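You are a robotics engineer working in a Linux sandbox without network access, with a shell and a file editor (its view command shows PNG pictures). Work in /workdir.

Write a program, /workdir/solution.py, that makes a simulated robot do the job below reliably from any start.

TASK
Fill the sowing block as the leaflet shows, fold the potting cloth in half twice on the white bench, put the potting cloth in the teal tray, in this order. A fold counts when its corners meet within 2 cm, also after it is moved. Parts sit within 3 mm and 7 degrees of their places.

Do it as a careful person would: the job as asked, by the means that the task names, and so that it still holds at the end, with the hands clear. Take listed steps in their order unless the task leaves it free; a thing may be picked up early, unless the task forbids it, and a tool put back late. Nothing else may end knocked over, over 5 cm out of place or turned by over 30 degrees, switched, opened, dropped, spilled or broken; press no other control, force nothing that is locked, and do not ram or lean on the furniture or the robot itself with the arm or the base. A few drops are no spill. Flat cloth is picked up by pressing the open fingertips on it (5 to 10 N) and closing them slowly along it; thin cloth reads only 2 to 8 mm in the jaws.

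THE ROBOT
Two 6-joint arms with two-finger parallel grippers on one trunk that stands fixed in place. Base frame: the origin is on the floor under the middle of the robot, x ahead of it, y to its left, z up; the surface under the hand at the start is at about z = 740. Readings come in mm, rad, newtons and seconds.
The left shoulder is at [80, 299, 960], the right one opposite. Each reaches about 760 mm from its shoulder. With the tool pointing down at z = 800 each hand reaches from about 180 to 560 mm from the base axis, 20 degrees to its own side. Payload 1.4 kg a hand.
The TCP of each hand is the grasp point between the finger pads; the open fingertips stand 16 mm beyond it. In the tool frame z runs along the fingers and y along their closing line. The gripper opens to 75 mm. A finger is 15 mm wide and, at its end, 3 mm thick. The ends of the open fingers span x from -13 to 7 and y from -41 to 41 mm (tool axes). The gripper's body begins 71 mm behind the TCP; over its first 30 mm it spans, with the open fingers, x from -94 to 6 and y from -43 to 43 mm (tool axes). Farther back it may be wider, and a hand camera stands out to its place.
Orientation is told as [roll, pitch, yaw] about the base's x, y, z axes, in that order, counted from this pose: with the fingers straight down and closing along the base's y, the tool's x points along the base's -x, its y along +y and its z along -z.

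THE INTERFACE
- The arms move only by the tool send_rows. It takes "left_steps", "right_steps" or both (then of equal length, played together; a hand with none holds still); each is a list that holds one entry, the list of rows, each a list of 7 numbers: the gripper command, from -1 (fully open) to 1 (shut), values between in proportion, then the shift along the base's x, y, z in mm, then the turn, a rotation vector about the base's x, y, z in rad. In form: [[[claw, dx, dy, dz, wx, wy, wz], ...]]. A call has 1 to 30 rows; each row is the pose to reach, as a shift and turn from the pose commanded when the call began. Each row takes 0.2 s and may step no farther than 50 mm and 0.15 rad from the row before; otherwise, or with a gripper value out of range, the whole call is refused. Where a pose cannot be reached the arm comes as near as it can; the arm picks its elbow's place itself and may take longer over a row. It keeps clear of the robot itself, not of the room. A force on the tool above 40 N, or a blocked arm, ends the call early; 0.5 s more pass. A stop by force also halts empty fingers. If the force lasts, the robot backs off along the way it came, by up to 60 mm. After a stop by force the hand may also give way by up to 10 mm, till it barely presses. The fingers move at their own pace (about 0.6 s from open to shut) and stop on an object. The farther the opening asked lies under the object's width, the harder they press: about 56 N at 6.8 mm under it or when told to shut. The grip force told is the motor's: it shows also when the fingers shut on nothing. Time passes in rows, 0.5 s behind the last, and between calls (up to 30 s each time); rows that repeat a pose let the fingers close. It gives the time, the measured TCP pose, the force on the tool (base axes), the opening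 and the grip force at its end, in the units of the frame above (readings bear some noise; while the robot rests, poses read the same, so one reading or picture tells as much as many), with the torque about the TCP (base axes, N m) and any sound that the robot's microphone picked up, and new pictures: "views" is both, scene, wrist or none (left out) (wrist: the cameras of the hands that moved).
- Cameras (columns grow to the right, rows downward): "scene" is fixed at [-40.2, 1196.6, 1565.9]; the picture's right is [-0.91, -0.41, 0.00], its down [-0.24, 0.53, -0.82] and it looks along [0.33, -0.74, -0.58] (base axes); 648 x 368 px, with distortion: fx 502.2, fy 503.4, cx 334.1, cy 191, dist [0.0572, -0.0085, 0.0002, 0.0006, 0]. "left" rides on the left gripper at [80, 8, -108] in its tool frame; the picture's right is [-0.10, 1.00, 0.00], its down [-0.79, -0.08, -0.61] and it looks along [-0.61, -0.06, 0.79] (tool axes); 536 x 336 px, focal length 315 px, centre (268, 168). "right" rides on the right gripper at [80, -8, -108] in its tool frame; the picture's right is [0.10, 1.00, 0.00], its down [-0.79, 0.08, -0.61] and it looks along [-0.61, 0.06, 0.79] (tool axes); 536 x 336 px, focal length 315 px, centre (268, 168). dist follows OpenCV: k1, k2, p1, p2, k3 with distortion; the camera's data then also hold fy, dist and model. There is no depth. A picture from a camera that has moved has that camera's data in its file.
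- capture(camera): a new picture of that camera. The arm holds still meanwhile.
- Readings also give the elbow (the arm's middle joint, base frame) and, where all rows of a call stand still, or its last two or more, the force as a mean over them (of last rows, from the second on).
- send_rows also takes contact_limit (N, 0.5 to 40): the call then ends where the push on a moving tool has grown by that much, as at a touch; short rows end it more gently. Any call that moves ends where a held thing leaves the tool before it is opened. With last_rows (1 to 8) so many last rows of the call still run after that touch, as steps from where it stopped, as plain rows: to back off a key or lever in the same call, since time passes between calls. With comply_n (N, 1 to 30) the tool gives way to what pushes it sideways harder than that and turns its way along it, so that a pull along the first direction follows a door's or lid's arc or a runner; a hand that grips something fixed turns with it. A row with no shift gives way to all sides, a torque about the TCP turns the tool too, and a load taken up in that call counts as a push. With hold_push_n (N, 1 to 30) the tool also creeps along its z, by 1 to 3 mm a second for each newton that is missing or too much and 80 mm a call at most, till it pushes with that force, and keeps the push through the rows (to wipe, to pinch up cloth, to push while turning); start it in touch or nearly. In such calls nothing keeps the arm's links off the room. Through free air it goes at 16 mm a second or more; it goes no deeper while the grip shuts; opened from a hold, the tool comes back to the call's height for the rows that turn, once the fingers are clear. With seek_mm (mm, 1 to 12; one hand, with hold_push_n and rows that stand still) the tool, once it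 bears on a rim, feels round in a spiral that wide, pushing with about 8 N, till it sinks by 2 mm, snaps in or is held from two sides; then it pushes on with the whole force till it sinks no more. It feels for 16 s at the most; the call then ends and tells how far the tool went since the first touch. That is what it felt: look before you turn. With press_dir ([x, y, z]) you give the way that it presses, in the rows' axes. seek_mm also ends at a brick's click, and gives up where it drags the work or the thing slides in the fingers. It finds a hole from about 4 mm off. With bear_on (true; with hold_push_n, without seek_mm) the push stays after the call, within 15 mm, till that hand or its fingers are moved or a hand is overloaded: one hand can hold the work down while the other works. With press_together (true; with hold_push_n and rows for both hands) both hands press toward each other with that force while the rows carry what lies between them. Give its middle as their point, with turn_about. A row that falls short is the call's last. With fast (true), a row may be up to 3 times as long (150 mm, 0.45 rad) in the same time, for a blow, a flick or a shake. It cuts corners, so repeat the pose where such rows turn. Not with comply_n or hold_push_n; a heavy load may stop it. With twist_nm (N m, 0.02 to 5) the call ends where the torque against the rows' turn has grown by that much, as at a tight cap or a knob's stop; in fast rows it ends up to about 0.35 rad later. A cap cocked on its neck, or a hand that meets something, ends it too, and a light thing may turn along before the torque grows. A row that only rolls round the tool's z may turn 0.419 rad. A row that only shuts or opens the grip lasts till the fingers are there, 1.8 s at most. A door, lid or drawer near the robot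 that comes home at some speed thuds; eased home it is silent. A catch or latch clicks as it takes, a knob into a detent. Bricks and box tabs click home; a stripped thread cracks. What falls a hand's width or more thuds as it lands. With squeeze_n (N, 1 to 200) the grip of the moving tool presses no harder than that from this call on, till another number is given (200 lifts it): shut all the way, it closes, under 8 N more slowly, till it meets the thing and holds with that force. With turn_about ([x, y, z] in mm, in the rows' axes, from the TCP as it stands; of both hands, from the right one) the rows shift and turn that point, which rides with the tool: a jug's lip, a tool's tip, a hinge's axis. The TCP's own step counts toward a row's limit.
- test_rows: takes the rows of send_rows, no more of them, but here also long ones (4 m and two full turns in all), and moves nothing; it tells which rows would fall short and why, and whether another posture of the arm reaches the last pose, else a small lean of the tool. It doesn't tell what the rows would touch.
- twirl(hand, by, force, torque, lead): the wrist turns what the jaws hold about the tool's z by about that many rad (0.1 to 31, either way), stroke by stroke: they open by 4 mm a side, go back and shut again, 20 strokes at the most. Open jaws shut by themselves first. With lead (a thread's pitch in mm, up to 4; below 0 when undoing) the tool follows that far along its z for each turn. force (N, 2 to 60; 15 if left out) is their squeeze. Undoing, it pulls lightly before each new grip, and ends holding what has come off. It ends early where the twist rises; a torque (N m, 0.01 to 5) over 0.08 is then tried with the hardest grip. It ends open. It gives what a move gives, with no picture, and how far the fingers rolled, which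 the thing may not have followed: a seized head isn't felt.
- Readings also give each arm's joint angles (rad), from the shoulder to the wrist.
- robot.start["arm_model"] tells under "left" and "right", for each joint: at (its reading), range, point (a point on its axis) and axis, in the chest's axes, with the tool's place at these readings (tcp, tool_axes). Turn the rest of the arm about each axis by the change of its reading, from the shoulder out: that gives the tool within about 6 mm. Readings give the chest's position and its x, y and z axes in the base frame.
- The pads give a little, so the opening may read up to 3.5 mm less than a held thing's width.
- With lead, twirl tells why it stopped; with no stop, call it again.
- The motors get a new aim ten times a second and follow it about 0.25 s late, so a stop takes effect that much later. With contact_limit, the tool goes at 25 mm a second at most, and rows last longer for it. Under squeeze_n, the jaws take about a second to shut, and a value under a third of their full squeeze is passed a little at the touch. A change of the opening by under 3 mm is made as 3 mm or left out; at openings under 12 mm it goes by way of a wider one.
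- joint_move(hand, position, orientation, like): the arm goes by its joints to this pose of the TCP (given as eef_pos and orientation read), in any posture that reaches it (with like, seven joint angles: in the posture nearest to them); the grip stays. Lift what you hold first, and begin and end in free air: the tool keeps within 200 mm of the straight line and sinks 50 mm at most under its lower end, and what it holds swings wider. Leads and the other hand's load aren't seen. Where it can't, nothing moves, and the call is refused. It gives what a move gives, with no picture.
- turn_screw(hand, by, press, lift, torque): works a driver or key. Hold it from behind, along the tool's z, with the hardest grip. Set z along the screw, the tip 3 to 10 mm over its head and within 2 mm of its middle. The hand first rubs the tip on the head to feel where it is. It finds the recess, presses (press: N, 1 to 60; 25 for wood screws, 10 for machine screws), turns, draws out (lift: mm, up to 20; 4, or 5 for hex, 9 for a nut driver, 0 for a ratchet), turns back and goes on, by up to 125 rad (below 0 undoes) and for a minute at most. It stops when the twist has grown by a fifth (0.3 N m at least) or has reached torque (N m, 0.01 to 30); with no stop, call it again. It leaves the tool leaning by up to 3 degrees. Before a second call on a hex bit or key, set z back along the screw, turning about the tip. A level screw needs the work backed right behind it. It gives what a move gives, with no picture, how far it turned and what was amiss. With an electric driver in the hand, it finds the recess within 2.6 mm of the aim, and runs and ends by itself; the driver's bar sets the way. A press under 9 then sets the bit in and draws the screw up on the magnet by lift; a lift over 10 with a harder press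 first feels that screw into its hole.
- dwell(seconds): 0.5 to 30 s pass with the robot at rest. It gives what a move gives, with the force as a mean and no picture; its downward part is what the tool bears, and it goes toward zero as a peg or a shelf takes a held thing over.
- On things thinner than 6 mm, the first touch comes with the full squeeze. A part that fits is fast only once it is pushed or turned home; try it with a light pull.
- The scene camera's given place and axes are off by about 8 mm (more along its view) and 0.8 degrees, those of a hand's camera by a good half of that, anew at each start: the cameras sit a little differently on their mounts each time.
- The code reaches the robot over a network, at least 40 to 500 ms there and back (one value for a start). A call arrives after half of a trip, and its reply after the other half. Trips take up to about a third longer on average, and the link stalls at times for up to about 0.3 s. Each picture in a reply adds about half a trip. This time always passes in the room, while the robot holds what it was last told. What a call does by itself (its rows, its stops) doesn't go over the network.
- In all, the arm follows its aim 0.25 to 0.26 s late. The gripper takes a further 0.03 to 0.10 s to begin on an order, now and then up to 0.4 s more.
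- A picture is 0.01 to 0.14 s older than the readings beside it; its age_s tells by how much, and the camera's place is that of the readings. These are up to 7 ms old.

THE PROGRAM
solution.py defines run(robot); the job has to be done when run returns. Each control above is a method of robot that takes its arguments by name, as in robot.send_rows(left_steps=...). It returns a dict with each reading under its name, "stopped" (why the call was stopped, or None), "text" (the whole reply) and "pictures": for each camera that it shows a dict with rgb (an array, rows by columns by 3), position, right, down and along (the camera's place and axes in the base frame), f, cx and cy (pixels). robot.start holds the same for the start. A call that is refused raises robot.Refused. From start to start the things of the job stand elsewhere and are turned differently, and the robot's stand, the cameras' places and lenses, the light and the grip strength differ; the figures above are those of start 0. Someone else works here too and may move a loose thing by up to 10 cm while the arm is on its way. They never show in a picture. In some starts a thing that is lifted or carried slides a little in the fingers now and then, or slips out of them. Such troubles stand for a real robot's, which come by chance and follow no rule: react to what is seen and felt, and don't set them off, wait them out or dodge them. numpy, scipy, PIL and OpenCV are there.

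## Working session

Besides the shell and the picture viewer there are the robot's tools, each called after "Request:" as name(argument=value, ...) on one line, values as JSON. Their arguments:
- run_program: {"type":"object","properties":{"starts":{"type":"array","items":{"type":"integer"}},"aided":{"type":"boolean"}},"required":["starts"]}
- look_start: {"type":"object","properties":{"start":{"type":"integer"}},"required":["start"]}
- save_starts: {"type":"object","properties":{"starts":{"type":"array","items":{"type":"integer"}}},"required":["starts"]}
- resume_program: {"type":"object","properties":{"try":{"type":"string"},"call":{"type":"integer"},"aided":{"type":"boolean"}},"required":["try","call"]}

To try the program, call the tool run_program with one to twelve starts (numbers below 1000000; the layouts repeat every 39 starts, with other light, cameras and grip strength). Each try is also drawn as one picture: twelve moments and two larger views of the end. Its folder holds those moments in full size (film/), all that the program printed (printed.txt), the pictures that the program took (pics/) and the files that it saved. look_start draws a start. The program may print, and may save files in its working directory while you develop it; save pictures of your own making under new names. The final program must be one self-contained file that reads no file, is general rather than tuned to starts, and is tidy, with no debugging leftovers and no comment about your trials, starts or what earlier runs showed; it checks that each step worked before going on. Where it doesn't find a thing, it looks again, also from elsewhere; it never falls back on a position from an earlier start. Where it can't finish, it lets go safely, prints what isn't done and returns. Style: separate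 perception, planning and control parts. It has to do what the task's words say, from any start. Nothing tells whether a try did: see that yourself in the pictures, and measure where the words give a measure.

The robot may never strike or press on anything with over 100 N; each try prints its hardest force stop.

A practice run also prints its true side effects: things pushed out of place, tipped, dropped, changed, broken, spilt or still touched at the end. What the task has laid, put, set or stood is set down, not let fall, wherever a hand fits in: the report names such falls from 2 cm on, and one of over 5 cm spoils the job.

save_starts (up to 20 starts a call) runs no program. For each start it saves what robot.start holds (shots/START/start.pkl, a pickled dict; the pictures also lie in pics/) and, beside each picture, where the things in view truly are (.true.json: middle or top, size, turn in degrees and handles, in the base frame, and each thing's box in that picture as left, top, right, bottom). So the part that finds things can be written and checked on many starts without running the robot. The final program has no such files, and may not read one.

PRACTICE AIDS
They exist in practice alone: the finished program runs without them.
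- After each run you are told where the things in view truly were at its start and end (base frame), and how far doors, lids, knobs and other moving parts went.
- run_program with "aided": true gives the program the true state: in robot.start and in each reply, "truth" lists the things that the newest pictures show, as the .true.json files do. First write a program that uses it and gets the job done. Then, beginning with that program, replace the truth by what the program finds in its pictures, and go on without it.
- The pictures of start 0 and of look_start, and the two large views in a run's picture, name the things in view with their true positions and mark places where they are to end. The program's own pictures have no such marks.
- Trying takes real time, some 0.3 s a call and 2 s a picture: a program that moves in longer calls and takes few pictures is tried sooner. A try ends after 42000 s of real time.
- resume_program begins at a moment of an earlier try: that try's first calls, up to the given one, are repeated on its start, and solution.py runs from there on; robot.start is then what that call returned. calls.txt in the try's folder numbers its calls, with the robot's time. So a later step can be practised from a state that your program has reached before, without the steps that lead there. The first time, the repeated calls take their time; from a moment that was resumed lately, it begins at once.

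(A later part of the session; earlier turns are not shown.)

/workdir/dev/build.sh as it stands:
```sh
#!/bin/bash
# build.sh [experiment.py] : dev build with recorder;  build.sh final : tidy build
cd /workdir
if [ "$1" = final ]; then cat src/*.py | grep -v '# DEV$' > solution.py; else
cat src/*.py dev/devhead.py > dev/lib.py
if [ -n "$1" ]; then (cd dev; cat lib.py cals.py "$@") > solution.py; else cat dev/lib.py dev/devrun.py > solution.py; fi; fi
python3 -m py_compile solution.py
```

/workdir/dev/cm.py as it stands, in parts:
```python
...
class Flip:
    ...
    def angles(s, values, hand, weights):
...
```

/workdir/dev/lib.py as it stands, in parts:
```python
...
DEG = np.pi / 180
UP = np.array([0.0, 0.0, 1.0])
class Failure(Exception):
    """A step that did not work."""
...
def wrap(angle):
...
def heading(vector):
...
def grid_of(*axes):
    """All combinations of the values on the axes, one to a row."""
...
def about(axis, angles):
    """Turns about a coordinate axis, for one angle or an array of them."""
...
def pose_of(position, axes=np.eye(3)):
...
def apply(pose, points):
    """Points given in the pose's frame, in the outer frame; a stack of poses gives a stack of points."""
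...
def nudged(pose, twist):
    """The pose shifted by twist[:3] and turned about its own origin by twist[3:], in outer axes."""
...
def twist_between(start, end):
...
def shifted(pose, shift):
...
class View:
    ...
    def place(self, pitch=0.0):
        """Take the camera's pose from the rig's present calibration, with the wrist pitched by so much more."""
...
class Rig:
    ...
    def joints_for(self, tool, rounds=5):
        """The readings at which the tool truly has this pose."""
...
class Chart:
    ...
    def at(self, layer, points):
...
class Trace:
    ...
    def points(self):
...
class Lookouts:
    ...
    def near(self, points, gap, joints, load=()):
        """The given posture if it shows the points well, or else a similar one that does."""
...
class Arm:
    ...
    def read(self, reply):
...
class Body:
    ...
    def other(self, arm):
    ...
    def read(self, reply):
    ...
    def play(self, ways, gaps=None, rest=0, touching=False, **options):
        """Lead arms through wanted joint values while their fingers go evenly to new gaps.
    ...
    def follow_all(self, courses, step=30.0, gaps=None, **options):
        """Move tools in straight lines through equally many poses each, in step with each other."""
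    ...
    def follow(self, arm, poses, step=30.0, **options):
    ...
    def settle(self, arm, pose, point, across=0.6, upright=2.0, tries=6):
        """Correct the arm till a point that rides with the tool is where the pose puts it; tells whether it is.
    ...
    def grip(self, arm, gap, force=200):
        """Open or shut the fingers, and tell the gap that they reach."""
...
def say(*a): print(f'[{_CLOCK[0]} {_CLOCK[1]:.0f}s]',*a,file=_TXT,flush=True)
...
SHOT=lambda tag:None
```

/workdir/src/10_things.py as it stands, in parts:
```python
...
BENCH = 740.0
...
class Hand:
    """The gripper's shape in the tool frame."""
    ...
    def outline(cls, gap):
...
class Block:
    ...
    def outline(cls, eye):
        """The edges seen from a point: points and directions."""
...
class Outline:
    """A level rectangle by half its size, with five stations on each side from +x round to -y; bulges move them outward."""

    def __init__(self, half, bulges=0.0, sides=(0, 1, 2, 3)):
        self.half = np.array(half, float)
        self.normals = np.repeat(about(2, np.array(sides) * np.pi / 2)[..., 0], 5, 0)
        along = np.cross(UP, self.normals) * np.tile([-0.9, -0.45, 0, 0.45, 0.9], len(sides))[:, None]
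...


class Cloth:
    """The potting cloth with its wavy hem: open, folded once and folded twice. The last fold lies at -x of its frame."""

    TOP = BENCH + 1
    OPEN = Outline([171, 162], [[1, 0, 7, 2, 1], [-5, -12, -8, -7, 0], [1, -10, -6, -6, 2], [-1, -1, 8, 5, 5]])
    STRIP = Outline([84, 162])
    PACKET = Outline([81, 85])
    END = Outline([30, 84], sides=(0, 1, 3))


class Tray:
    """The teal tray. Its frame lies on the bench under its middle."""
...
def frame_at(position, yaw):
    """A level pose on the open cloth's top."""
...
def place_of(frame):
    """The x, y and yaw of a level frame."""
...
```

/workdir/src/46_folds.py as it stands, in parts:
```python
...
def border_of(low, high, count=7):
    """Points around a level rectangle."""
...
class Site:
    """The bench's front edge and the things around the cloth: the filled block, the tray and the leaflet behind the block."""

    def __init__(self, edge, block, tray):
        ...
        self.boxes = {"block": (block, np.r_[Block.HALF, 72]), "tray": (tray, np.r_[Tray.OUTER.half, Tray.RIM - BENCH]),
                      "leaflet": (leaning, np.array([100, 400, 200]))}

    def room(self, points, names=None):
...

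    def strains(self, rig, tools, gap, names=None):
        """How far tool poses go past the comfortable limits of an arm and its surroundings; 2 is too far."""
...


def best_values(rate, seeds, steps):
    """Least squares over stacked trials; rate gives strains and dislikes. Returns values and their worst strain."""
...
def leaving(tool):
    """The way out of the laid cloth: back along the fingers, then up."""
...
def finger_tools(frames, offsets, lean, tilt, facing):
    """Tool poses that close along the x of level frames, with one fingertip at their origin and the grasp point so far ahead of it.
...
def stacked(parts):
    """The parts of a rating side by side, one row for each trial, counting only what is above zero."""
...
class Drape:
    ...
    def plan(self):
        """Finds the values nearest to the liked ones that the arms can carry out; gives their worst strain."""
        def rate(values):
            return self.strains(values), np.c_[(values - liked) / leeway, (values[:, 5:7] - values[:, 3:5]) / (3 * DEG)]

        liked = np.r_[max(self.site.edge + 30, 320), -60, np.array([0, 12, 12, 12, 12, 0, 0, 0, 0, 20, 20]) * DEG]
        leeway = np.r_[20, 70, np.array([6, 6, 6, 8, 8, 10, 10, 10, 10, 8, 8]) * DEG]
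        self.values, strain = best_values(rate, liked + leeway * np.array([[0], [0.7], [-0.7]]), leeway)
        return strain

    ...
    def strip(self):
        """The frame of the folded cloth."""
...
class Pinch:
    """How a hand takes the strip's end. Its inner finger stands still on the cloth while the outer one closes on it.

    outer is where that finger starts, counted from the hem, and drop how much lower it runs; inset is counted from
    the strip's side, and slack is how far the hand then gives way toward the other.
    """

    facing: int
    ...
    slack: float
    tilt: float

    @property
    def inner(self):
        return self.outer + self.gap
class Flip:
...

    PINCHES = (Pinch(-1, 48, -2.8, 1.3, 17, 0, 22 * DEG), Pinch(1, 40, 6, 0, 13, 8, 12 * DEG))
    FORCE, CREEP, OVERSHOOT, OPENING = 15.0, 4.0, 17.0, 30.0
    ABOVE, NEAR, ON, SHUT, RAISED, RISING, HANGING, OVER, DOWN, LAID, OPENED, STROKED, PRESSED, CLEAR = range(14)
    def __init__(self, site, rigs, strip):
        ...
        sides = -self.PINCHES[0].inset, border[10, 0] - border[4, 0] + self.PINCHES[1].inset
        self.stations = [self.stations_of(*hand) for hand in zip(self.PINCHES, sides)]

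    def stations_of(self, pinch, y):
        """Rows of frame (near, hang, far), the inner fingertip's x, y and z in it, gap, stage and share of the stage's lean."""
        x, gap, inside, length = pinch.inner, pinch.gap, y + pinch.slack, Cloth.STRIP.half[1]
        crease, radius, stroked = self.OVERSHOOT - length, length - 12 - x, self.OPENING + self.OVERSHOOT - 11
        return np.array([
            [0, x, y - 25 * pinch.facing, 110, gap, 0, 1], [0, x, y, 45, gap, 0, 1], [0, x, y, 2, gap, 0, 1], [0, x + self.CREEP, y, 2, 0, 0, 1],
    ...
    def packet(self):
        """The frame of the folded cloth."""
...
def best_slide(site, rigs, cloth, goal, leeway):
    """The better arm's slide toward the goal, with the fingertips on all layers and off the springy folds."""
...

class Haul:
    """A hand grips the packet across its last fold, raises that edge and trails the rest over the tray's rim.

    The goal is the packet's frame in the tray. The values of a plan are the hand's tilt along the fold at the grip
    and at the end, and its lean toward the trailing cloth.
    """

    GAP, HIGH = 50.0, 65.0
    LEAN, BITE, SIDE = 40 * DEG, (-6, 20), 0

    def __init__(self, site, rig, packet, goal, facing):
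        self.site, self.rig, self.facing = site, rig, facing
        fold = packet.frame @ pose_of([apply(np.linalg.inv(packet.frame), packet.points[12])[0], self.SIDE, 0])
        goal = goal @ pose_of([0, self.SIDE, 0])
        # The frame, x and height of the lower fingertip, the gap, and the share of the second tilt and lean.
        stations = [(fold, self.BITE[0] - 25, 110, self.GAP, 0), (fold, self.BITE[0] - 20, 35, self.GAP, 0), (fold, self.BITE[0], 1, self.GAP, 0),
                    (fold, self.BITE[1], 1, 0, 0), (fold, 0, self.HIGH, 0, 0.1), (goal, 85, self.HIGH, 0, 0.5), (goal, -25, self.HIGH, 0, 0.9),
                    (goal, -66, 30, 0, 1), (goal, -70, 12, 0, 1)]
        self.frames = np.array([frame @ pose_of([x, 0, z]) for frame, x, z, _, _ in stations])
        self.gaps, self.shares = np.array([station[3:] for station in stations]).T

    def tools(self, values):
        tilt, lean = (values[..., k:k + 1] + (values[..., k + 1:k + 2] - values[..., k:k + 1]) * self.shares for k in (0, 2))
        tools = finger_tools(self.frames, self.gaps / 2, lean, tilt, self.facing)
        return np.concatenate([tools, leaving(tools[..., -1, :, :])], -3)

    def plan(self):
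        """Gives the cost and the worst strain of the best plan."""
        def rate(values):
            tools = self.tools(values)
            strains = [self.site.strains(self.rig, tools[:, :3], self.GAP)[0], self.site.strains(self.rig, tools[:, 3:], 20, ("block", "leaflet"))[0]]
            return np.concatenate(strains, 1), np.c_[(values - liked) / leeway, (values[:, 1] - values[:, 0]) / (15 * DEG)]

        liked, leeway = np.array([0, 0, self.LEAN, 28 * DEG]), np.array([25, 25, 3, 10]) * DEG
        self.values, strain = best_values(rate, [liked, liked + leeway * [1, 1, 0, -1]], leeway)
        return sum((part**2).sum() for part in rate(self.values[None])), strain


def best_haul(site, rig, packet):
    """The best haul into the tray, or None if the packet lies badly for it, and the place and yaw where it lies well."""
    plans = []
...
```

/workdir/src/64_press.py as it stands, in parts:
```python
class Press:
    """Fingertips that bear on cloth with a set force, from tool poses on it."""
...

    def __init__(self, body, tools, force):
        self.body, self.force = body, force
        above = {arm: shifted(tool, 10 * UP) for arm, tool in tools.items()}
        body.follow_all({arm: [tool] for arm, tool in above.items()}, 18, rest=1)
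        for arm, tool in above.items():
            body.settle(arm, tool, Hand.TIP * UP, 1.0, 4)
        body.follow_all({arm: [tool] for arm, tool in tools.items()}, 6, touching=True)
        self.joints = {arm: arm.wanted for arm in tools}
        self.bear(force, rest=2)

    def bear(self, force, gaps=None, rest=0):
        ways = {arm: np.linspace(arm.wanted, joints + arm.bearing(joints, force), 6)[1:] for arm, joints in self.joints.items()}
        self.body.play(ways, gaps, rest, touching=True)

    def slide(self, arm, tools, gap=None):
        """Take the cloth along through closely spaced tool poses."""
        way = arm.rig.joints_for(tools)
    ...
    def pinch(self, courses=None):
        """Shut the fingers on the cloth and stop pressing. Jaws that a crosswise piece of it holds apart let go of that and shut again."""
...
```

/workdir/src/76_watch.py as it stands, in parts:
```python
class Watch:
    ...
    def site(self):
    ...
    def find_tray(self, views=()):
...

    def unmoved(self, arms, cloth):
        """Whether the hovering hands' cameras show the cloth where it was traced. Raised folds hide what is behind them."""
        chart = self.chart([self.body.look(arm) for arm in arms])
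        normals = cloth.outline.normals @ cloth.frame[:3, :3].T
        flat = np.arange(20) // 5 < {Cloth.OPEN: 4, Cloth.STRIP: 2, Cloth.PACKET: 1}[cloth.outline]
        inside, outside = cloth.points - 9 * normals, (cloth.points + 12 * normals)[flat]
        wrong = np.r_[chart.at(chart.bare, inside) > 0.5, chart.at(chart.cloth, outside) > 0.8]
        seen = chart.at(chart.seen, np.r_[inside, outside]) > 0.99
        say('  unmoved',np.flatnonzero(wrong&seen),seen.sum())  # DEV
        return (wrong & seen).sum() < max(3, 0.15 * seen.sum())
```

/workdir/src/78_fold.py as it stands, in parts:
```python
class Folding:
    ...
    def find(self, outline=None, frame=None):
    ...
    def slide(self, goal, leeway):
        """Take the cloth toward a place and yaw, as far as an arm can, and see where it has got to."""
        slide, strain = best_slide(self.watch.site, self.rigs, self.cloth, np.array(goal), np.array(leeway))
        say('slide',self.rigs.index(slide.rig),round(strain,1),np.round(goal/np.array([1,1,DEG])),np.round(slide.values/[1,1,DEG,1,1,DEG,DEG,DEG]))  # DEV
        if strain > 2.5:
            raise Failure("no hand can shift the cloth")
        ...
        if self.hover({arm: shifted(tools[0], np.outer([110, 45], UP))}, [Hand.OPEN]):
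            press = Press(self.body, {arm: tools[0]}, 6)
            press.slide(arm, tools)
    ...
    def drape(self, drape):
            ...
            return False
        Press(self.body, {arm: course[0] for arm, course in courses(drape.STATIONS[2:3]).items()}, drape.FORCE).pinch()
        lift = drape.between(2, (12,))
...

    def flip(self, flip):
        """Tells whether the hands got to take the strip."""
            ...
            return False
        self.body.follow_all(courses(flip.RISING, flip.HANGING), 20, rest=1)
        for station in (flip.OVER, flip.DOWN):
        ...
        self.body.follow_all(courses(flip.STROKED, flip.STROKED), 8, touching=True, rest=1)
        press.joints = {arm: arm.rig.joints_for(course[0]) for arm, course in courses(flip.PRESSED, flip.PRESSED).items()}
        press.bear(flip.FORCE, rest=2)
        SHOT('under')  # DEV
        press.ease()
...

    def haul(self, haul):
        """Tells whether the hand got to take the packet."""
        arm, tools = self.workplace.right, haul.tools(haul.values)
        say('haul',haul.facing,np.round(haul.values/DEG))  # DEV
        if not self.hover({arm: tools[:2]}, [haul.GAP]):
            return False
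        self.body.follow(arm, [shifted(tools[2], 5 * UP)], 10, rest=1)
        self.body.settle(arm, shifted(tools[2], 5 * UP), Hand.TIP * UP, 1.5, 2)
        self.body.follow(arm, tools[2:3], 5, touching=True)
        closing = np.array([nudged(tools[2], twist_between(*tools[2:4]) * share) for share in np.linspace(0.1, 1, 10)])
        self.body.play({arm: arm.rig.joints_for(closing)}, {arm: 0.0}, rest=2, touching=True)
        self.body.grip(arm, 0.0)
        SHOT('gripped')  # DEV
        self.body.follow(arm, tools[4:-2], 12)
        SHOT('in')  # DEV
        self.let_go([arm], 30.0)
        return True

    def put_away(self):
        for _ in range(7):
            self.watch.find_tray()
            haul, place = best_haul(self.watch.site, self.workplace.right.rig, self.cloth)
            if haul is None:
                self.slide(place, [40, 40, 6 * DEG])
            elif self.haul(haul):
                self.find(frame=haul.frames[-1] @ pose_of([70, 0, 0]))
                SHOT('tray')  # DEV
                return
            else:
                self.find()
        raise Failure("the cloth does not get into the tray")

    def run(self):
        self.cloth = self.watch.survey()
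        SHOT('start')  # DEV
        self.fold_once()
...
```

View /workdir/view/a.png

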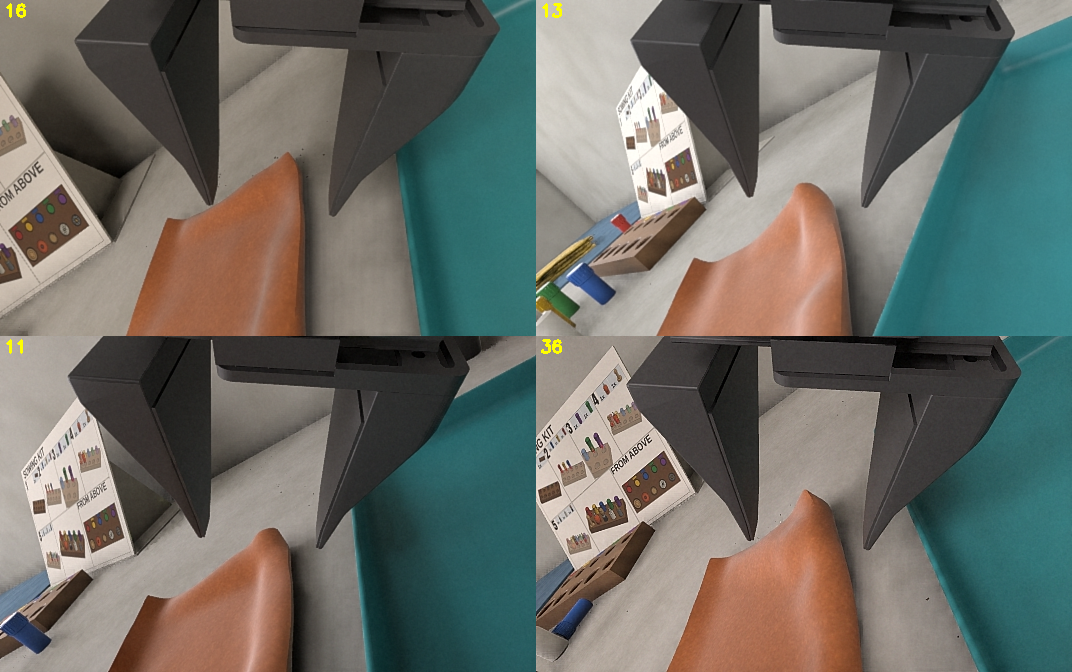

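```bash
cd /workdir; cp -r src dev/src_058; python3 - <<'E'
import re
def sub(f,a,b,n=1):
    s=open(f).read(); assert s.count(a)>=1,(f,a); open(f,'w').write(s.replace(a,b) if n==0 else s.replace(a,b,n))
f='src/10_things.py'
sub(f,'''    """A level rectangle by half its size, with five stations on each side from +x round to -y; bulges move them outward."""

    def __init__(self, half, bulges=0.0, sides=(0, 1, 2, 3)):
        self.half = np.array(half, float)
''','''    """A level rectangle by half its size, with five stations on each side from +x round to -y.

    Bulges move the stations outward, and height is how far the border may stand up.
    """

    def __init__(self, half, bulges=0.0, sides=(0, 1, 2, 3), height=0.0):
        self.half, self.height = np.array(half, float), height
''')
sub(f,"STRIP = Outline([84, 162])\n    PACKET = Outline([81, 85])","STRIP = Outline([84, 162], height=20)\n    PACKET = Outline([81, 85], height=30)")
f='src/76_watch.py'
s=open(f).read(); i=s.index('    def unmoved(')
s=s[:i]+'''    def unmoved(self, arms, cloth):
        """Whether the hovering hands' cameras show the cloth where it was traced. Raised folds hide what is behind them."""
        normals, height = cloth.outline.normals @ cloth.frame[:3, :3].T, cloth.outline.height
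        verdicts = []
        for view in map(self.body.look, arms):
            chart, rays = self.chart([view]), cloth.points - view.camera[:3, 3]
            hidden = np.maximum((rays * normals).sum(1, keepdims=True), 0) * height / -rays[:, 2:]
            inside, outside = cloth.points - (9 + height / 3) * normals, cloth.points + (12 + hidden) * normals
            wrong = np.r_[chart.at(chart.bare, inside) > 0.5, chart.at(chart.cloth, outside) > 0.8]
            verdicts.extend(wrong[chart.at(chart.seen, np.r_[inside, outside]) > 0.99])
        say('  unmoved',sum(verdicts),len(verdicts))  # DEV
        return sum(verdicts) < max(3, 0.15 * len(verdicts))
'''
open(f,'w').write(s)
sub('src/64_press.py',"in above.items()}, 18, rest=1)","in above.items()}, 10, rest=1)")

f='src/46_folds.py'
sub(f,'''    """The bench's front edge and the things around the cloth: the filled block, the tray and the leaflet behind the block."""
''','''    """The bench's front edge and the things around the cloth: the filled block, the tray, the leaflet and what stands at the back."""
''')
sub(f,'''"leaflet": (leaning, np.array([100, 400, 200]))}
''','''"leaflet": (leaning, np.array([100, 400, 200])), "back": (pose_of([edge + 640, 0, BENCH]), np.array([100, 900, 150]))}
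''')
sub(f,'''    def strains(self, rig, tools, gap, names=None):''','''    def roomy_place(self, near, radius):
        """A place close to a given one where a round thing has room, or nearly."""
        shifts = grid_of(np.arange(-100, 101, 10), np.arange(-150, 151, 10), [0])
        places = shifts + [*near[:2], BENCH]
        lack = radius - np.minimum(self.room(places), places[:, 0] - self.edge + 70)
        return places[np.hypot(5 * np.maximum(lack, 0), np.linalg.norm(shifts, axis=1)).argmin(), :2]

    def strains(self, rig, tools, gap, names=None):''')
sub(f,'''        """Finds the values nearest to the liked ones that the arms can carry out; gives their worst strain."""
        def rate(values):
            return self.strains(values), np.c_[(values - liked) / leeway, (values[:, 5:7] - values[:, 3:5]) / (3 * DEG)]
''','''        """Finds the values nearest to the liked ones that the arms can carry out; gives their worst strain.

        The folded cloth should come to lie where there is room to turn it.
        """
        def rate(values):
            lack = np.linalg.norm(Cloth.STRIP.half) + 12 - self.site.room(apply(frame_at(values, values[:, 2]), [120, -25, 0]))
            return self.strains(values), np.c_[(values - liked) / leeway, (values[:, 5:7] - values[:, 3:5]) / (3 * DEG), np.maximum(lack, 0) / 15]
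''')
sub(f,'''    outer is where that finger starts, counted from the hem, and drop how much lower it runs; inset is counted from
    the strip's side, and slack is how far the hand then gives way toward the other.
''','''    outer is where that finger starts, counted from the hem, and drop how much lower it runs; inset is counted from
    the strip's side, and slack is how far the hand then gives way toward the other. With both layers in them the
    jaws read more than least.
''')
sub(f,"    tilt: float\n\n","    tilt: float\n    least: float\n\n")
sub(f,"PINCHES = (Pinch(-1, 48, -2.8, 1.3, 17, 0, 22 * DEG), Pinch(1, 40, 6, 0, 13, 8, 12 * DEG))","PINCHES = (Pinch(-1, 48, -2.8, 1.3, 17, 0, 22 * DEG, 2.75), Pinch(1, 40, 6, 0, 13, 8, 12 * DEG, 2.5))")
sub(f,"15.0, 4.0, 17.0, 30.0","15.0, 4.0, 16.0, 30.0")
sub(f,'''        self.stations = [self.stations_of(*hand) for hand in zip(self.PINCHES, sides)]

    def stations_of(self, pinch, y):
        """Rows of frame (near, hang, far), the inner fingertip's x, y and z in it, gap, stage and share of the stage's lean."""
        x, gap, inside, length = pinch.inner, pinch.gap, y + pinch.slack, Cloth.STRIP.half[1]
        crease, radius, stroked = self.OVERSHOOT - length, length - 12 - x, self.OPENING + self.OVERSHOOT - 11
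''','''        self.stations = [self.stations_of(*hand) for hand in zip(self.PINCHES, border[5, 1] - border[[5, 9], 1], sides)]

    def stations_of(self, pinch, hem, y):
        """Rows of frame (near, hang, far), the inner fingertip's x, y and z in it, gap, stage and share of the stage's lean."""
        x, gap, inside, length = hem + pinch.inner, pinch.gap, y + pinch.slack, Cloth.STRIP.half[1]
        crease, radius, stroked = self.OVERSHOOT - length, length - 12 - x, self.OPENING + self.OVERSHOOT - 11 - hem
''')
s=open(f).read(); i=s.index('class Haul:')
s=s[:i]+'''class Haul:
    """A hand grips the packet across its last fold, raises that edge and trails the rest over the tray's rim.

    The values of a plan are the packet's place and yaw at the start, how far aside and how turned it ends in the
    tray, and the hand's tilt along the fold and its lean toward the trailing cloth, each at the grip and at the end.
    """

    GAP = 50.0
    ABOVE, NEAR, ON, SHUT, RAISED, OVER, ACROSS, DOWN, LAID = range(9)
    # Frame (the fold at the start, the packet at the end), the lower fingertip's x and z in it, gap and share of the second angles.
    STATIONS = np.array([[0, -31, 110, GAP, 0], [0, -26, 35, GAP, 0], [0, -6, 1, GAP, 0], [0, 20, 1, 0, 0], [0, 0, 65, 0, 0.1],
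                         [1, 85, 65, 0, 0.5], [1, -25, 65, 0, 0.9], [1, -66, 30, 0, 1], [1, -70, 12, 0, 1]])

    def __init__(self, site, rig, packet):
        self.site, self.rig, self.start = site, rig, place_of(packet.frame)
        self.fold = pose_of([apply(np.linalg.inv(packet.frame), packet.points[12])[0], 0, 0])
        self.middle = frame_at(site.tray[:2, 3], (heading(site.tray[:3, 0]) - np.pi / 4) % (np.pi / 2) + np.pi / 4)

    def ends(self, values):
        """The packet's frames at the start and in the tray."""
        return frame_at(values, values[..., 2]), self.middle @ pose_of(values[..., 3:4] * [0, 1, 0], about(2, values[..., 4]))

    def tools(self, values):
        (start, end), (which, x, z, gap, share) = self.ends(values), self.STATIONS.T
        frames = np.where(which[:, None, None] < 1, (start @ self.fold)[..., None, :, :], end[..., None, :, :])
        tilt, lean = (values[..., k:k + 1] + (values[..., k + 1:k + 2] - values[..., k:k + 1]) * share for k in (5, 7))
        return finger_tools(frames @ pose_of(np.c_[x, 0 * x, z]), gap / 2, lean, tilt, -1)

    def bends(self, values):
        """How far the packet turns on its way to the tray, how far that way runs across it, and its length."""
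        start, end = self.ends(values)
        turn, way = wrap(values[:, 2] - heading(end[:, :3, 0])), (start @ self.fold)[:, :3, 3] - apply(end, [self.STATIONS[self.OVER, 1], 0, 0])
        return turn, wrap(heading(way) - values[:, 2] + turn / 2), np.linalg.norm(way, axis=1)

    def strains(self, values):
        tools, (turn, across, length) = self.tools(values), self.bends(values)
        carrying = np.concatenate([tools[:, self.SHUT:], leaving(tools[:, -1])], 1)
        corners = apply(np.linalg.inv(self.site.tray) @ self.ends(values)[1], border_of(-Cloth.PACKET.half, Cloth.PACKET.half, 2))
        return stacked([self.site.strains(self.rig, tools[:, :self.SHUT], self.GAP)[0],
                        self.site.strains(self.rig, carrying, 20, ("block", "leaflet", "back"))[0], (np.abs(corners[..., :2]) - Tray.INNER + 8) / 3,
                        (np.abs(turn) - 22 * DEG) / (8 * DEG), (np.abs(across) - 16 * DEG) / (8 * DEG), (length - 170) / 40])

    def solve(self, free, more):
        """Finds the free values nearest to the liked ones, heeding more strains; gives the worst strain."""
        def rate(chosen):
            values = np.tile(liked, (len(chosen), 1))
            values[:, free] = chosen
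            bends = np.transpose(self.bends(values)) - [0, 0, 90]
            dislikes = np.c_[((values - liked) / leeway)[:, 3:], (values[:, 6] - values[:, 5]) / (15 * DEG), bends / [15 * DEG, 8 * DEG, 25]]
            return stacked([self.strains(values), *more(values)]), dislikes

        liked, leeway = np.r_[self.start, 0, np.array([0, 0, 0, 40, 28]) * DEG], np.r_[30, 30, 0.2, 6, np.array([6, 25, 25, 3, 10]) * DEG]
        seed = np.r_[place_of(self.middle @ pose_of([255, 0, 0])), liked[3:]]
        self.values = liked.copy()
        self.values[free], strain = best_values(rate, [seed[free], (seed + leeway * [0, 0, 0, 0, 0, 1, 1, 0, -1])[free]], leeway[free])
        return strain

    def plan(self):
        """For the packet as it lies."""
        return self.solve(np.arange(3, 9), lambda values: [])

    def best_place(self):
        """The packet's place and yaw where the haul works best."""
        def more(values):
            border = apply(self.ends(values)[0], border_of(-Cloth.PACKET.half, Cloth.PACKET.half))
            return (30 - self.site.room(border)) / 12, (self.site.edge + 25 - border[..., 0]) / 10

        self.solve(np.arange(9), more)
        return self.values[:3]
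'''
open(f,'w').write(s)

f='src/78_fold.py'
sub(f,'''        slide, strain = best_slide(self.watch.site, self.rigs, self.cloth, np.array(goal), np.array(leeway))
''','''        site, place = self.watch.site, place_of(self.cloth.frame)
        slide, strain = best_slide(site, self.rigs, self.cloth, np.array(goal), np.array(leeway))
        if strain > 2:
            goal = np.r_[site.roomy_place(place, np.linalg.norm(self.cloth.outline.half) + 30), place[2]]
            slide, strain = best_slide(site, self.rigs, self.cloth, goal, np.array(leeway))
''')
s=open(f).read(); i=s.index('    def flip(self, flip):'); j=s.index("        self.body.follow_all(courses(flip.RISING")
s=s[:i]+'''    def take_end(self, flip, courses):
        """Pinch the strip's end and raise it a little. A hand that has not got both layers cleanly tries again on the spot."""
        closings = {arm: partial(flip.closing, hand) for hand, arm in enumerate(self.arms)}
        pinches, arms = dict(zip(self.arms, flip.PINCHES)), self.arms
        for attempt in range(3):
            if attempt:
                self.body.follow_all(courses(flip.SHUT, flip.SHUT), 8, touching=True)
                ways = {arm: arm.rig.joints_for(closings[arm](np.linspace(0, pinches[arm].gap, 8))) for arm in arms}
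                self.body.play(ways, {arm: pinches[arm].gap for arm in arms}, rest=2, touching=True)
            press = Press(self.body, {arm: courses(flip.ON, flip.ON)[arm][0] for arm in arms}, flip.FORCE)
            SHOT('press')  # DEV
            press.pinch({arm: closings[arm] for arm in arms})
            self.body.follow_all(courses(flip.RAISED, flip.RAISED), 20, touching=True, rest=1)
            SHOT('pinched')  # DEV
            arms = [arm for arm in self.arms if not pinches[arm].least < arm.gap < Press.JAMMED]
            arms = arms or [a for k, a in enumerate(self.arms) if not attempt and k in getattr(self, 'redo', ())]  # DEV
            if not arms:
                break
        return min(arm.gap for arm in self.arms) > self.HOLDING

    def flip(self, flip):
        """Tells whether the hands got to take the strip."""
        def courses(first, last):
            return {arm: flip.tools(flip.values, hand)[first:last + 1] for hand, arm in enumerate(self.arms)}

        if not self.hover(courses(flip.ABOVE, flip.NEAR), [pinch.gap for pinch in flip.PINCHES]):
            return False
        if not self.take_end(flip, courses):
            self.let_go(self.arms)
            return False
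'''+s[j:]
open(f,'w').write(s)
sub(f,'''        press.joints = {arm: arm.rig.joints_for(course[0]) for arm, course in courses(flip.PRESSED, flip.PRESSED).items()}
        press.bear(flip.FORCE, rest=2)
''','''        press = Press(self.body, {arm: course[0] for arm, course in courses(flip.PRESSED, flip.PRESSED).items()}, flip.FORCE)
''')
sub(f,"press = Press(self.body, {arm: courses(flip.ON, flip.ON)[arm][0] for arm in arms}, flip.FORCE)","press = Press.onto(self.body, {arm: courses(flip.ON, flip.ON)[arm][0] for arm in arms}, flip.FORCE)")
sub(f,"press = Press(self.body, {arm: tools[0]}, 6)","press = Press.onto(self.body, {arm: tools[0]}, 6)")
sub(f,"        Press(self.body, {arm: course[0] for arm, course in courses(drape","        Press.onto(self.body, {arm: course[0] for arm, course in courses(drape")
s=open(f).read(); i=s.index('    def haul(self, haul):'); j=s.index("    def run(self):")
s=s[:i]+'''    def haul(self, haul):
        """Tells whether the hand got to take the packet."""
        arm, tools = self.workplace.right, haul.tools(haul.values)
        if not self.hover({arm: tools[:haul.ON]}, [haul.GAP]):
            return False
        on, shut = tools[[haul.ON, haul.SHUT]]
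        self.body.follow(arm, [shifted(on, 5 * UP)], 10, rest=1)
        self.body.settle(arm, shifted(on, 5 * UP), Hand.TIP * UP, 1.5, 2)
        self.body.follow(arm, [on], 5, touching=True)
        closing = nudged(on, np.outer(np.linspace(0.1, 1, 10), twist_between(on, shut)))
        self.body.play({arm: arm.rig.joints_for(closing)}, {arm: 0.0}, rest=2, touching=True)
        self.body.grip(arm, 0.0)
        SHOT('gripped')  # DEV
        self.body.follow(arm, tools[haul.RAISED:], 12)
        SHOT('in')  # DEV
        self.let_go([arm], 30.0)
        return True

    def put_away(self):
        for attempt in range(7):
            self.watch.find_tray()
            haul = Haul(self.watch.site, self.workplace.right.rig, self.cloth)
            strain = haul.plan()
            say('haul',round(strain,1),np.round(haul.values/np.r_[1,1,DEG,1,[DEG]*5]).astype(int).tolist())  # DEV
            if strain > 0.8 + 0.25 * attempt:
                self.slide(haul.best_place(), [20, 20, 6 * DEG])
            elif self.haul(haul):
                self.find(frame=haul.ends(haul.values)[1])
                SHOT('tray')  # DEV
                return
            else:
                self.find()
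        raise Failure("the cloth does not get into the tray")

'''+s[j:]
open(f,'w').write(s)
f='src/64_press.py'
s=open(f).read(); i=s.index('    def __init__'); j=s.index('    def bear(')
s=s[:i]+'''    def __init__(self, body, tools, force):
        self.body, self.force = body, force
        self.joints = {arm: arm.rig.joints_for(tool) for arm, tool in tools.items()}
        self.bear(force, rest=2)

    @classmethod
    def onto(cls, body, tools, force):
        """Come straight down to the tool poses first."""
        above = {arm: shifted(tool, 10 * UP) for arm, tool in tools.items()}
        body.follow_all({arm: [tool] for arm, tool in above.items()}, 10, rest=1)
        for arm, tool in above.items():
            body.settle(arm, tool, Hand.TIP * UP, 1.0, 4)
        body.follow_all({arm: [tool] for arm, tool in tools.items()}, 6, touching=True)
        return cls(body, tools, force)

'''+s[j:]
open(f,'w').write(s)
E
cd dev; ./build.sh; cat > dry.sh <<'E'
#!/bin/bash
cd /workdir/dev; echo "$@" | tr ' ' '\n' | xargs -P 2 -I{} sh -c 'K=drape,flip,haul,slide OMP_NUM_THREADS=1 OPENBLAS_NUM_THREADS=1 python3 fake.py {} > /tmp/fk_{}.txt 2>&1'
python3 - "$@" <<'P'
import re,sys
for i in sys.argv[1:]:
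    t=open(f'/tmp/fk_{i}.txt').read()
    for w,k in (('drape','D'),('flip','F')): t=re.sub(w+r' ([\d.]+) \[([^,]*),([^,]*),([^,]*),[^\]]*\]',k+r'\1(\2\3\4)',t)
    t=re.sub(r'haul (\d\d+\.\d|[3-9]\.\d) \[[^\]]*\] \|','',t); t=re.sub(r'flip inf False \||CLOSE [\d ]* (10|9) \|','',t)
    t=re.sub(r'slide (\d) ([\d.]+) \[[^\]]*\] \[[^\]]*\]',r's\1:\2',t)
    print(re.sub(r' +',' ',t.strip().replace(',',''))[-300:])
P
E
chmod +x dry.sh; ./dry.sh 6 20 26 27 30 3 17 19 23 35 14 36 37 24
```

```text
6 [ 467. -382. -116.] D0.1(281 -32 1) |s0:0.0 |s1:0.0 |s1:0.0 |s1:0.0 |s1:0.0 |s1:0.0 |s1:0.0 |s1:0.0 |FAIL the hands do not get hold of the once folded cloth204
20 [ 443. -328. -88.] D0.1(305 -1 0) |s1:1.5 |F0.3(320 35 2) |s1:0.1 |haul 0.3 [441 -78 91 -1 -1 4 3 39 27] |205
26 [ 475. -295. -91.] D3.9(321 31 1) |s1:0.0 |D0.2(318 30 0) |s0:0.0 |s1:1.8 |F0.3(336 39 2) |s0:0.1 |haul 0.0 [482 -34 88 0 0 2 3 40 28] |271
27 [ 436. -298. -105.] D0.1(310 38 0) |s0:0.0 |s1:1.6 |F0.3(321 34 2) |s1:1.1 |haul 0.0 [493 -25 73 2 3 0 0 40 28] |235
30 [ 526. -365. -91.] D0.6(295 -56 8) |s1:0.9 |F0.2(296 12 0) |s1:0.1 |haul 0.1 [516 -112 93 1 1 13 17 40 24] |204
3 [ 581. -505. -109.] D0.5(309 -46 1) |s1:0.1 |F0.2(329 14 2) |s1:0.1 |haul 0.1 [657 -261 74 1 -1 22 29 40 26] |216
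17 [ 577. -361. -120.] D0.1(306 -18 1) |s1:1.1 |F0.3(320 35 0) |s1:1.3 |haul 1.5 [613 -96 65 7 15 12 14 39 27] |s1:0.1 |haul 0.5 [656 -125 73 2 6 14 9 39 28] |229
19 [ 565. -404. -120.] D0.1(317 -39 0) |s1:1.2 |F0.3(357 31 -2) |s1:1.3 |haul 0.1 [706 -154 54 2 2 8 9 40 28] |210
23 [ 640. -447. -96.] D8.1(321 -55 1) |s1:0.0 |D0.1(319 -28 1) |s1:1.3 |F0.3(358 25 -1) |s1:0.1 |haul 0.1 [704 -196 73 1 -5 27 37 40 26] |229
35 [ 642. -395. -97.] D0.2(319 -39 1) |s1:1.2 |F0.4(358 36 -3) |s1:0.5 |haul 0.1 [680 -133 76 2 0 25 34 40 26] |211
14 [ 449. -399. -76.] D0.2(303 -47 1) |s1:0.8 |F0.3(319 -22 0) |s1:0.1 |haul 0.6 [391 -160 104 0 0 15 16 39 22] |209
36 [ 344. -428. -83.] D0.1(292 -63 1) |s1:0.4 |F0.2(275 -75 6) |s1:0.1 |haul 0.0 [308 -178 96 1 1 6 8 40 25] |202
37 [ 513. -425. -58.] D0.2(307 -59 1) |s1:0.1 |F0.2(319 13 0) |s1:0.1 |haul 0.2 [393 -201 118 0 -4 27 37 40 14] |206
24 [ 399. -340. -90.] D0.1(303 -20 1) |s0:0.0 |s0:1.7 |F0.3(316 22 -3) |s1:0.1 |haul 0.5 [407 -92 90 -1 -2 6 4 39 28] |240
```

```bash
cd /workdir; cat > dev/ed.py <<'E'
def sub(f,a,b,n=1):
    f='/workdir/src/'+f; s=open(f).read(); assert s.count(a)>=1,(f,a); open(f,'w').write(s.replace(a,b) if n==0 else s.replace(a,b,n))
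def between(f,a,b,new):
    """replace from the start of a up to (not including) b; b None = end"""
    f='/workdir/src/'+f; s=open(f).read(); i=s.index(a); j=len(s) if b is None else s.index(b,i+1); open(f,'w').write(s[:i]+new+s[j:])
E
cd dev; python3 - <<'E'
from ed import *
between('78_fold.py',"        slide, strain = best_slide(site, self.rigs, self.cloth, np.array(goal)","        say('slide'",'''        roomy = site.roomy_place(place, np.linalg.norm(self.cloth.outline.half) + 30)
        for aim, slack in ((goal, leeway), ([*roomy, goal[2]], [60, 60, leeway[2]]), ([*roomy, place[2]], leeway)):
            slide, strain = best_slide(site, self.rigs, self.cloth, np.array(aim), np.array(slack))
            if strain < 1.7:
                break
''')
sub('78_fold.py','"""Take the cloth toward a place and yaw, as far as an arm can, and see where it has got to."""','''"""Take the cloth toward a place and yaw, as far as an arm can, and see where it has got to.

        Where it would brush against things, it is only turned, or only taken to where there is room for that.
        """''')
sub('46_folds.py',"lack = np.linalg.norm(Cloth.STRIP.half) + 12 - self.site.room(apply(frame_at(values, values[:, 2]), [120, -25, 0]))","lack = np.linalg.norm(Cloth.STRIP.half) + 12 - self.site.room(values[:, 1:2] * [0, 1, 0] + [liked[0] + 100, -20, BENCH])")
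sub('46_folds.py',"dislikes = np.c_[((values - liked) / leeway)[:, 3:], (values[:, 6]","dislikes = np.c_[(values - liked) / leeway, (values[:, 6]")
sub('46_folds.py',"np.r_[30, 30, 0.2, 6, np.array([6, 25, 25, 3, 10]) * DEG]","np.r_[150, 500, 5, 6, np.array([6, 25, 25, 3, 10]) * DEG]")
sub('46_folds.py',"        self.values[free], strain = best_values(rate, [seed[free], (seed + leeway * [0, 0, 0, 0, 0, 1, 1, 0, -1])[free]], leeway[free])","        seeds = seed, seed + leeway * [0, 0, 0, 0, 0, 1, 1, 0, -1]\n        self.values[free], strain = best_values(rate, [seed[free] for seed in seeds], np.r_[30, 30, 0.2, leeway[3:]][free])")
E
./build.sh; ./dry.sh 6 26 27 30 17 19 23 36 24 9 0 8 28 3
```

```text
6 [ 467. -382. -116.] D0.2(307 -49 2) |s1:0.1 |F7.2(160 132 0) |s1:1.2 |F0.3(319 -51 -5) |s1:1.4 |haul 0.5 [521 -90 61 6 13 2 2 40 28] |229
26 [ 475. -295. -91.] D4.0(325 28 2) |s1:0.0 |D0.1(319 27 -1) |s0:0.6 |F0.8(350 166 0) |s1:0.6 |haul 0.0 [480 -35 90 0 -1 2 3 40 28] |243
27 [ 436. -298. -105.] D0.1(308 37 -1) |s0:0.1 |F0.3(257 192 1) |s1:0.1 |haul 0.1 [485 -51 79 1 2 1 1 40 28] |220
30 [ 526. -365. -91.] D0.6(289 -44 6) |s1:0.6 |F0.2(297 10 0) |s1:0.1 |haul 0.1 [517 -111 94 1 0 13 17 40 26] |203
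17 [ 577. -361. -120.] D0.1(308 -24 2) |s1:1.3 |F0.3(319 37 -1) |s1:1.3 |haul 1.5 [612 -97 65 7 15 12 14 39 27] |s1:0.1 |haul 0.5 [656 -125 73 2 6 14 9 39 28] |230
19 [ 565. -404. -120.] D0.1(320 -18 1) |s1:1.3 |F0.4(360 33 -3) |s1:1.2 |haul 0.1 [693 -146 59 2 2 9 9 40 27] |207
23 [ 640. -447. -96.] D8.1(319 -54 1) |s1:0.0 |D0.1(319 -28 1) |s1:1.3 |F0.3(358 25 -1) |s1:0.1 |haul 0.1 [673 -195 79 4 -2 27 37 40 22] |229
36 [ 344. -428. -83.] D0.2(308 -79 3) |s1:0.4 |F0.2(275 -78 6) |s1:0.1 |haul 0.2 [313 -179 94 1 1 7 9 40 25] |202
24 [ 399. -340. -90.] D0.2(308 -22 1) |s0:0.1 |F0.2(254 146 0) |s1:0.0 |haul 0.0 [395 -84 91 0 0 0 0 40 28] |215
9 [ 490. -358. -101.] D0.1(309 -15 1) |s1:0.9 |F0.2(296 1 5) |s1:0.5 |haul 0.0 [526 -97 81 1 2 5 5 40 26] |205
0 [ 414. -343. -90.] D0.2(308 -33 0) |s1:0.1 |F7.2(161 136 -2) |s1:0.3 |F0.3(308 -50 0) |s1:1.1 |haul 0.0 [397 -58 88 2 3 2 3 40 28] |227
8 [ 494. -320. -90.] D0.1(309 3 0) |s0:0.1 |F0.3(275 145 3) |s1:0.1 |haul 0.0 [490 -64 91 1 0 5 7 40 26] |217
28 [ 452. -291. -90.] D0.1(308 30 -1) |s0:0.1 |F0.3(258 185 2) |s1:0.0 |haul 0.0 [443 -35 93 0 1 1 1 40 28] |220
3 [ 581. -505. -109.] D0.5(309 -45 1) |s1:0.1 |F0.2(329 13 2) |s1:0.1 |haul 0.1 [654 -264 74 1 0 22 30 40 26] |216
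```

```bash
cd /workdir/dev; python3 - <<'E'
from ed import *
sub('78_fold.py',"[60, 60, leeway[2]]","[25, 25, leeway[2]]")
E
./build.sh; ./dry.sh 6 26 27 24; cat > v1.py <<'E'
V={n:{} for n in (16,55,94,133,172,211,250,11,12,13,2,4,6,7,10,14,23,30,36)}
V[172]=dict(redo=(0,)); V[211]=dict(redo=(1,)); V[250]=dict(redo=(0,1))
def vary(F,v): F.redo=v.get('redo',())
E
./build.sh cw.py v1.py
```

```text
6 [ 467. -382. -116.] D0.2(307 -49 2) |s1:0.2 |F7.2(163 58 -1) |s1:0.6 |F0.3(318 -50 -2) |s1:0.0 |s1:0.1 |haul 0.0 [560 -147 70 0 2 0 0 40 28] |251
26 [ 475. -295. -91.] D4.0(325 28 2) |s1:0.0 |D0.1(319 27 -1) |s1:1.2 |F0.7(337 135 -3) |s1:0.4 |haul 0.0 [478 -38 90 0 0 2 3 40 28] |227
27 [ 436. -298. -105.] D0.1(308 37 -1) |s0:0.1 |F0.2(236 168 1) |s1:0.1 |haul 0.1 [484 -51 80 1 2 0 0 40 28] |217
24 [ 399. -340. -90.] D0.2(308 -22 1) |s1:0.2 |F0.2(239 104 -1) |s1:0.1 |haul 0.0 [394 -86 91 0 0 1 1 40 28] |200
```

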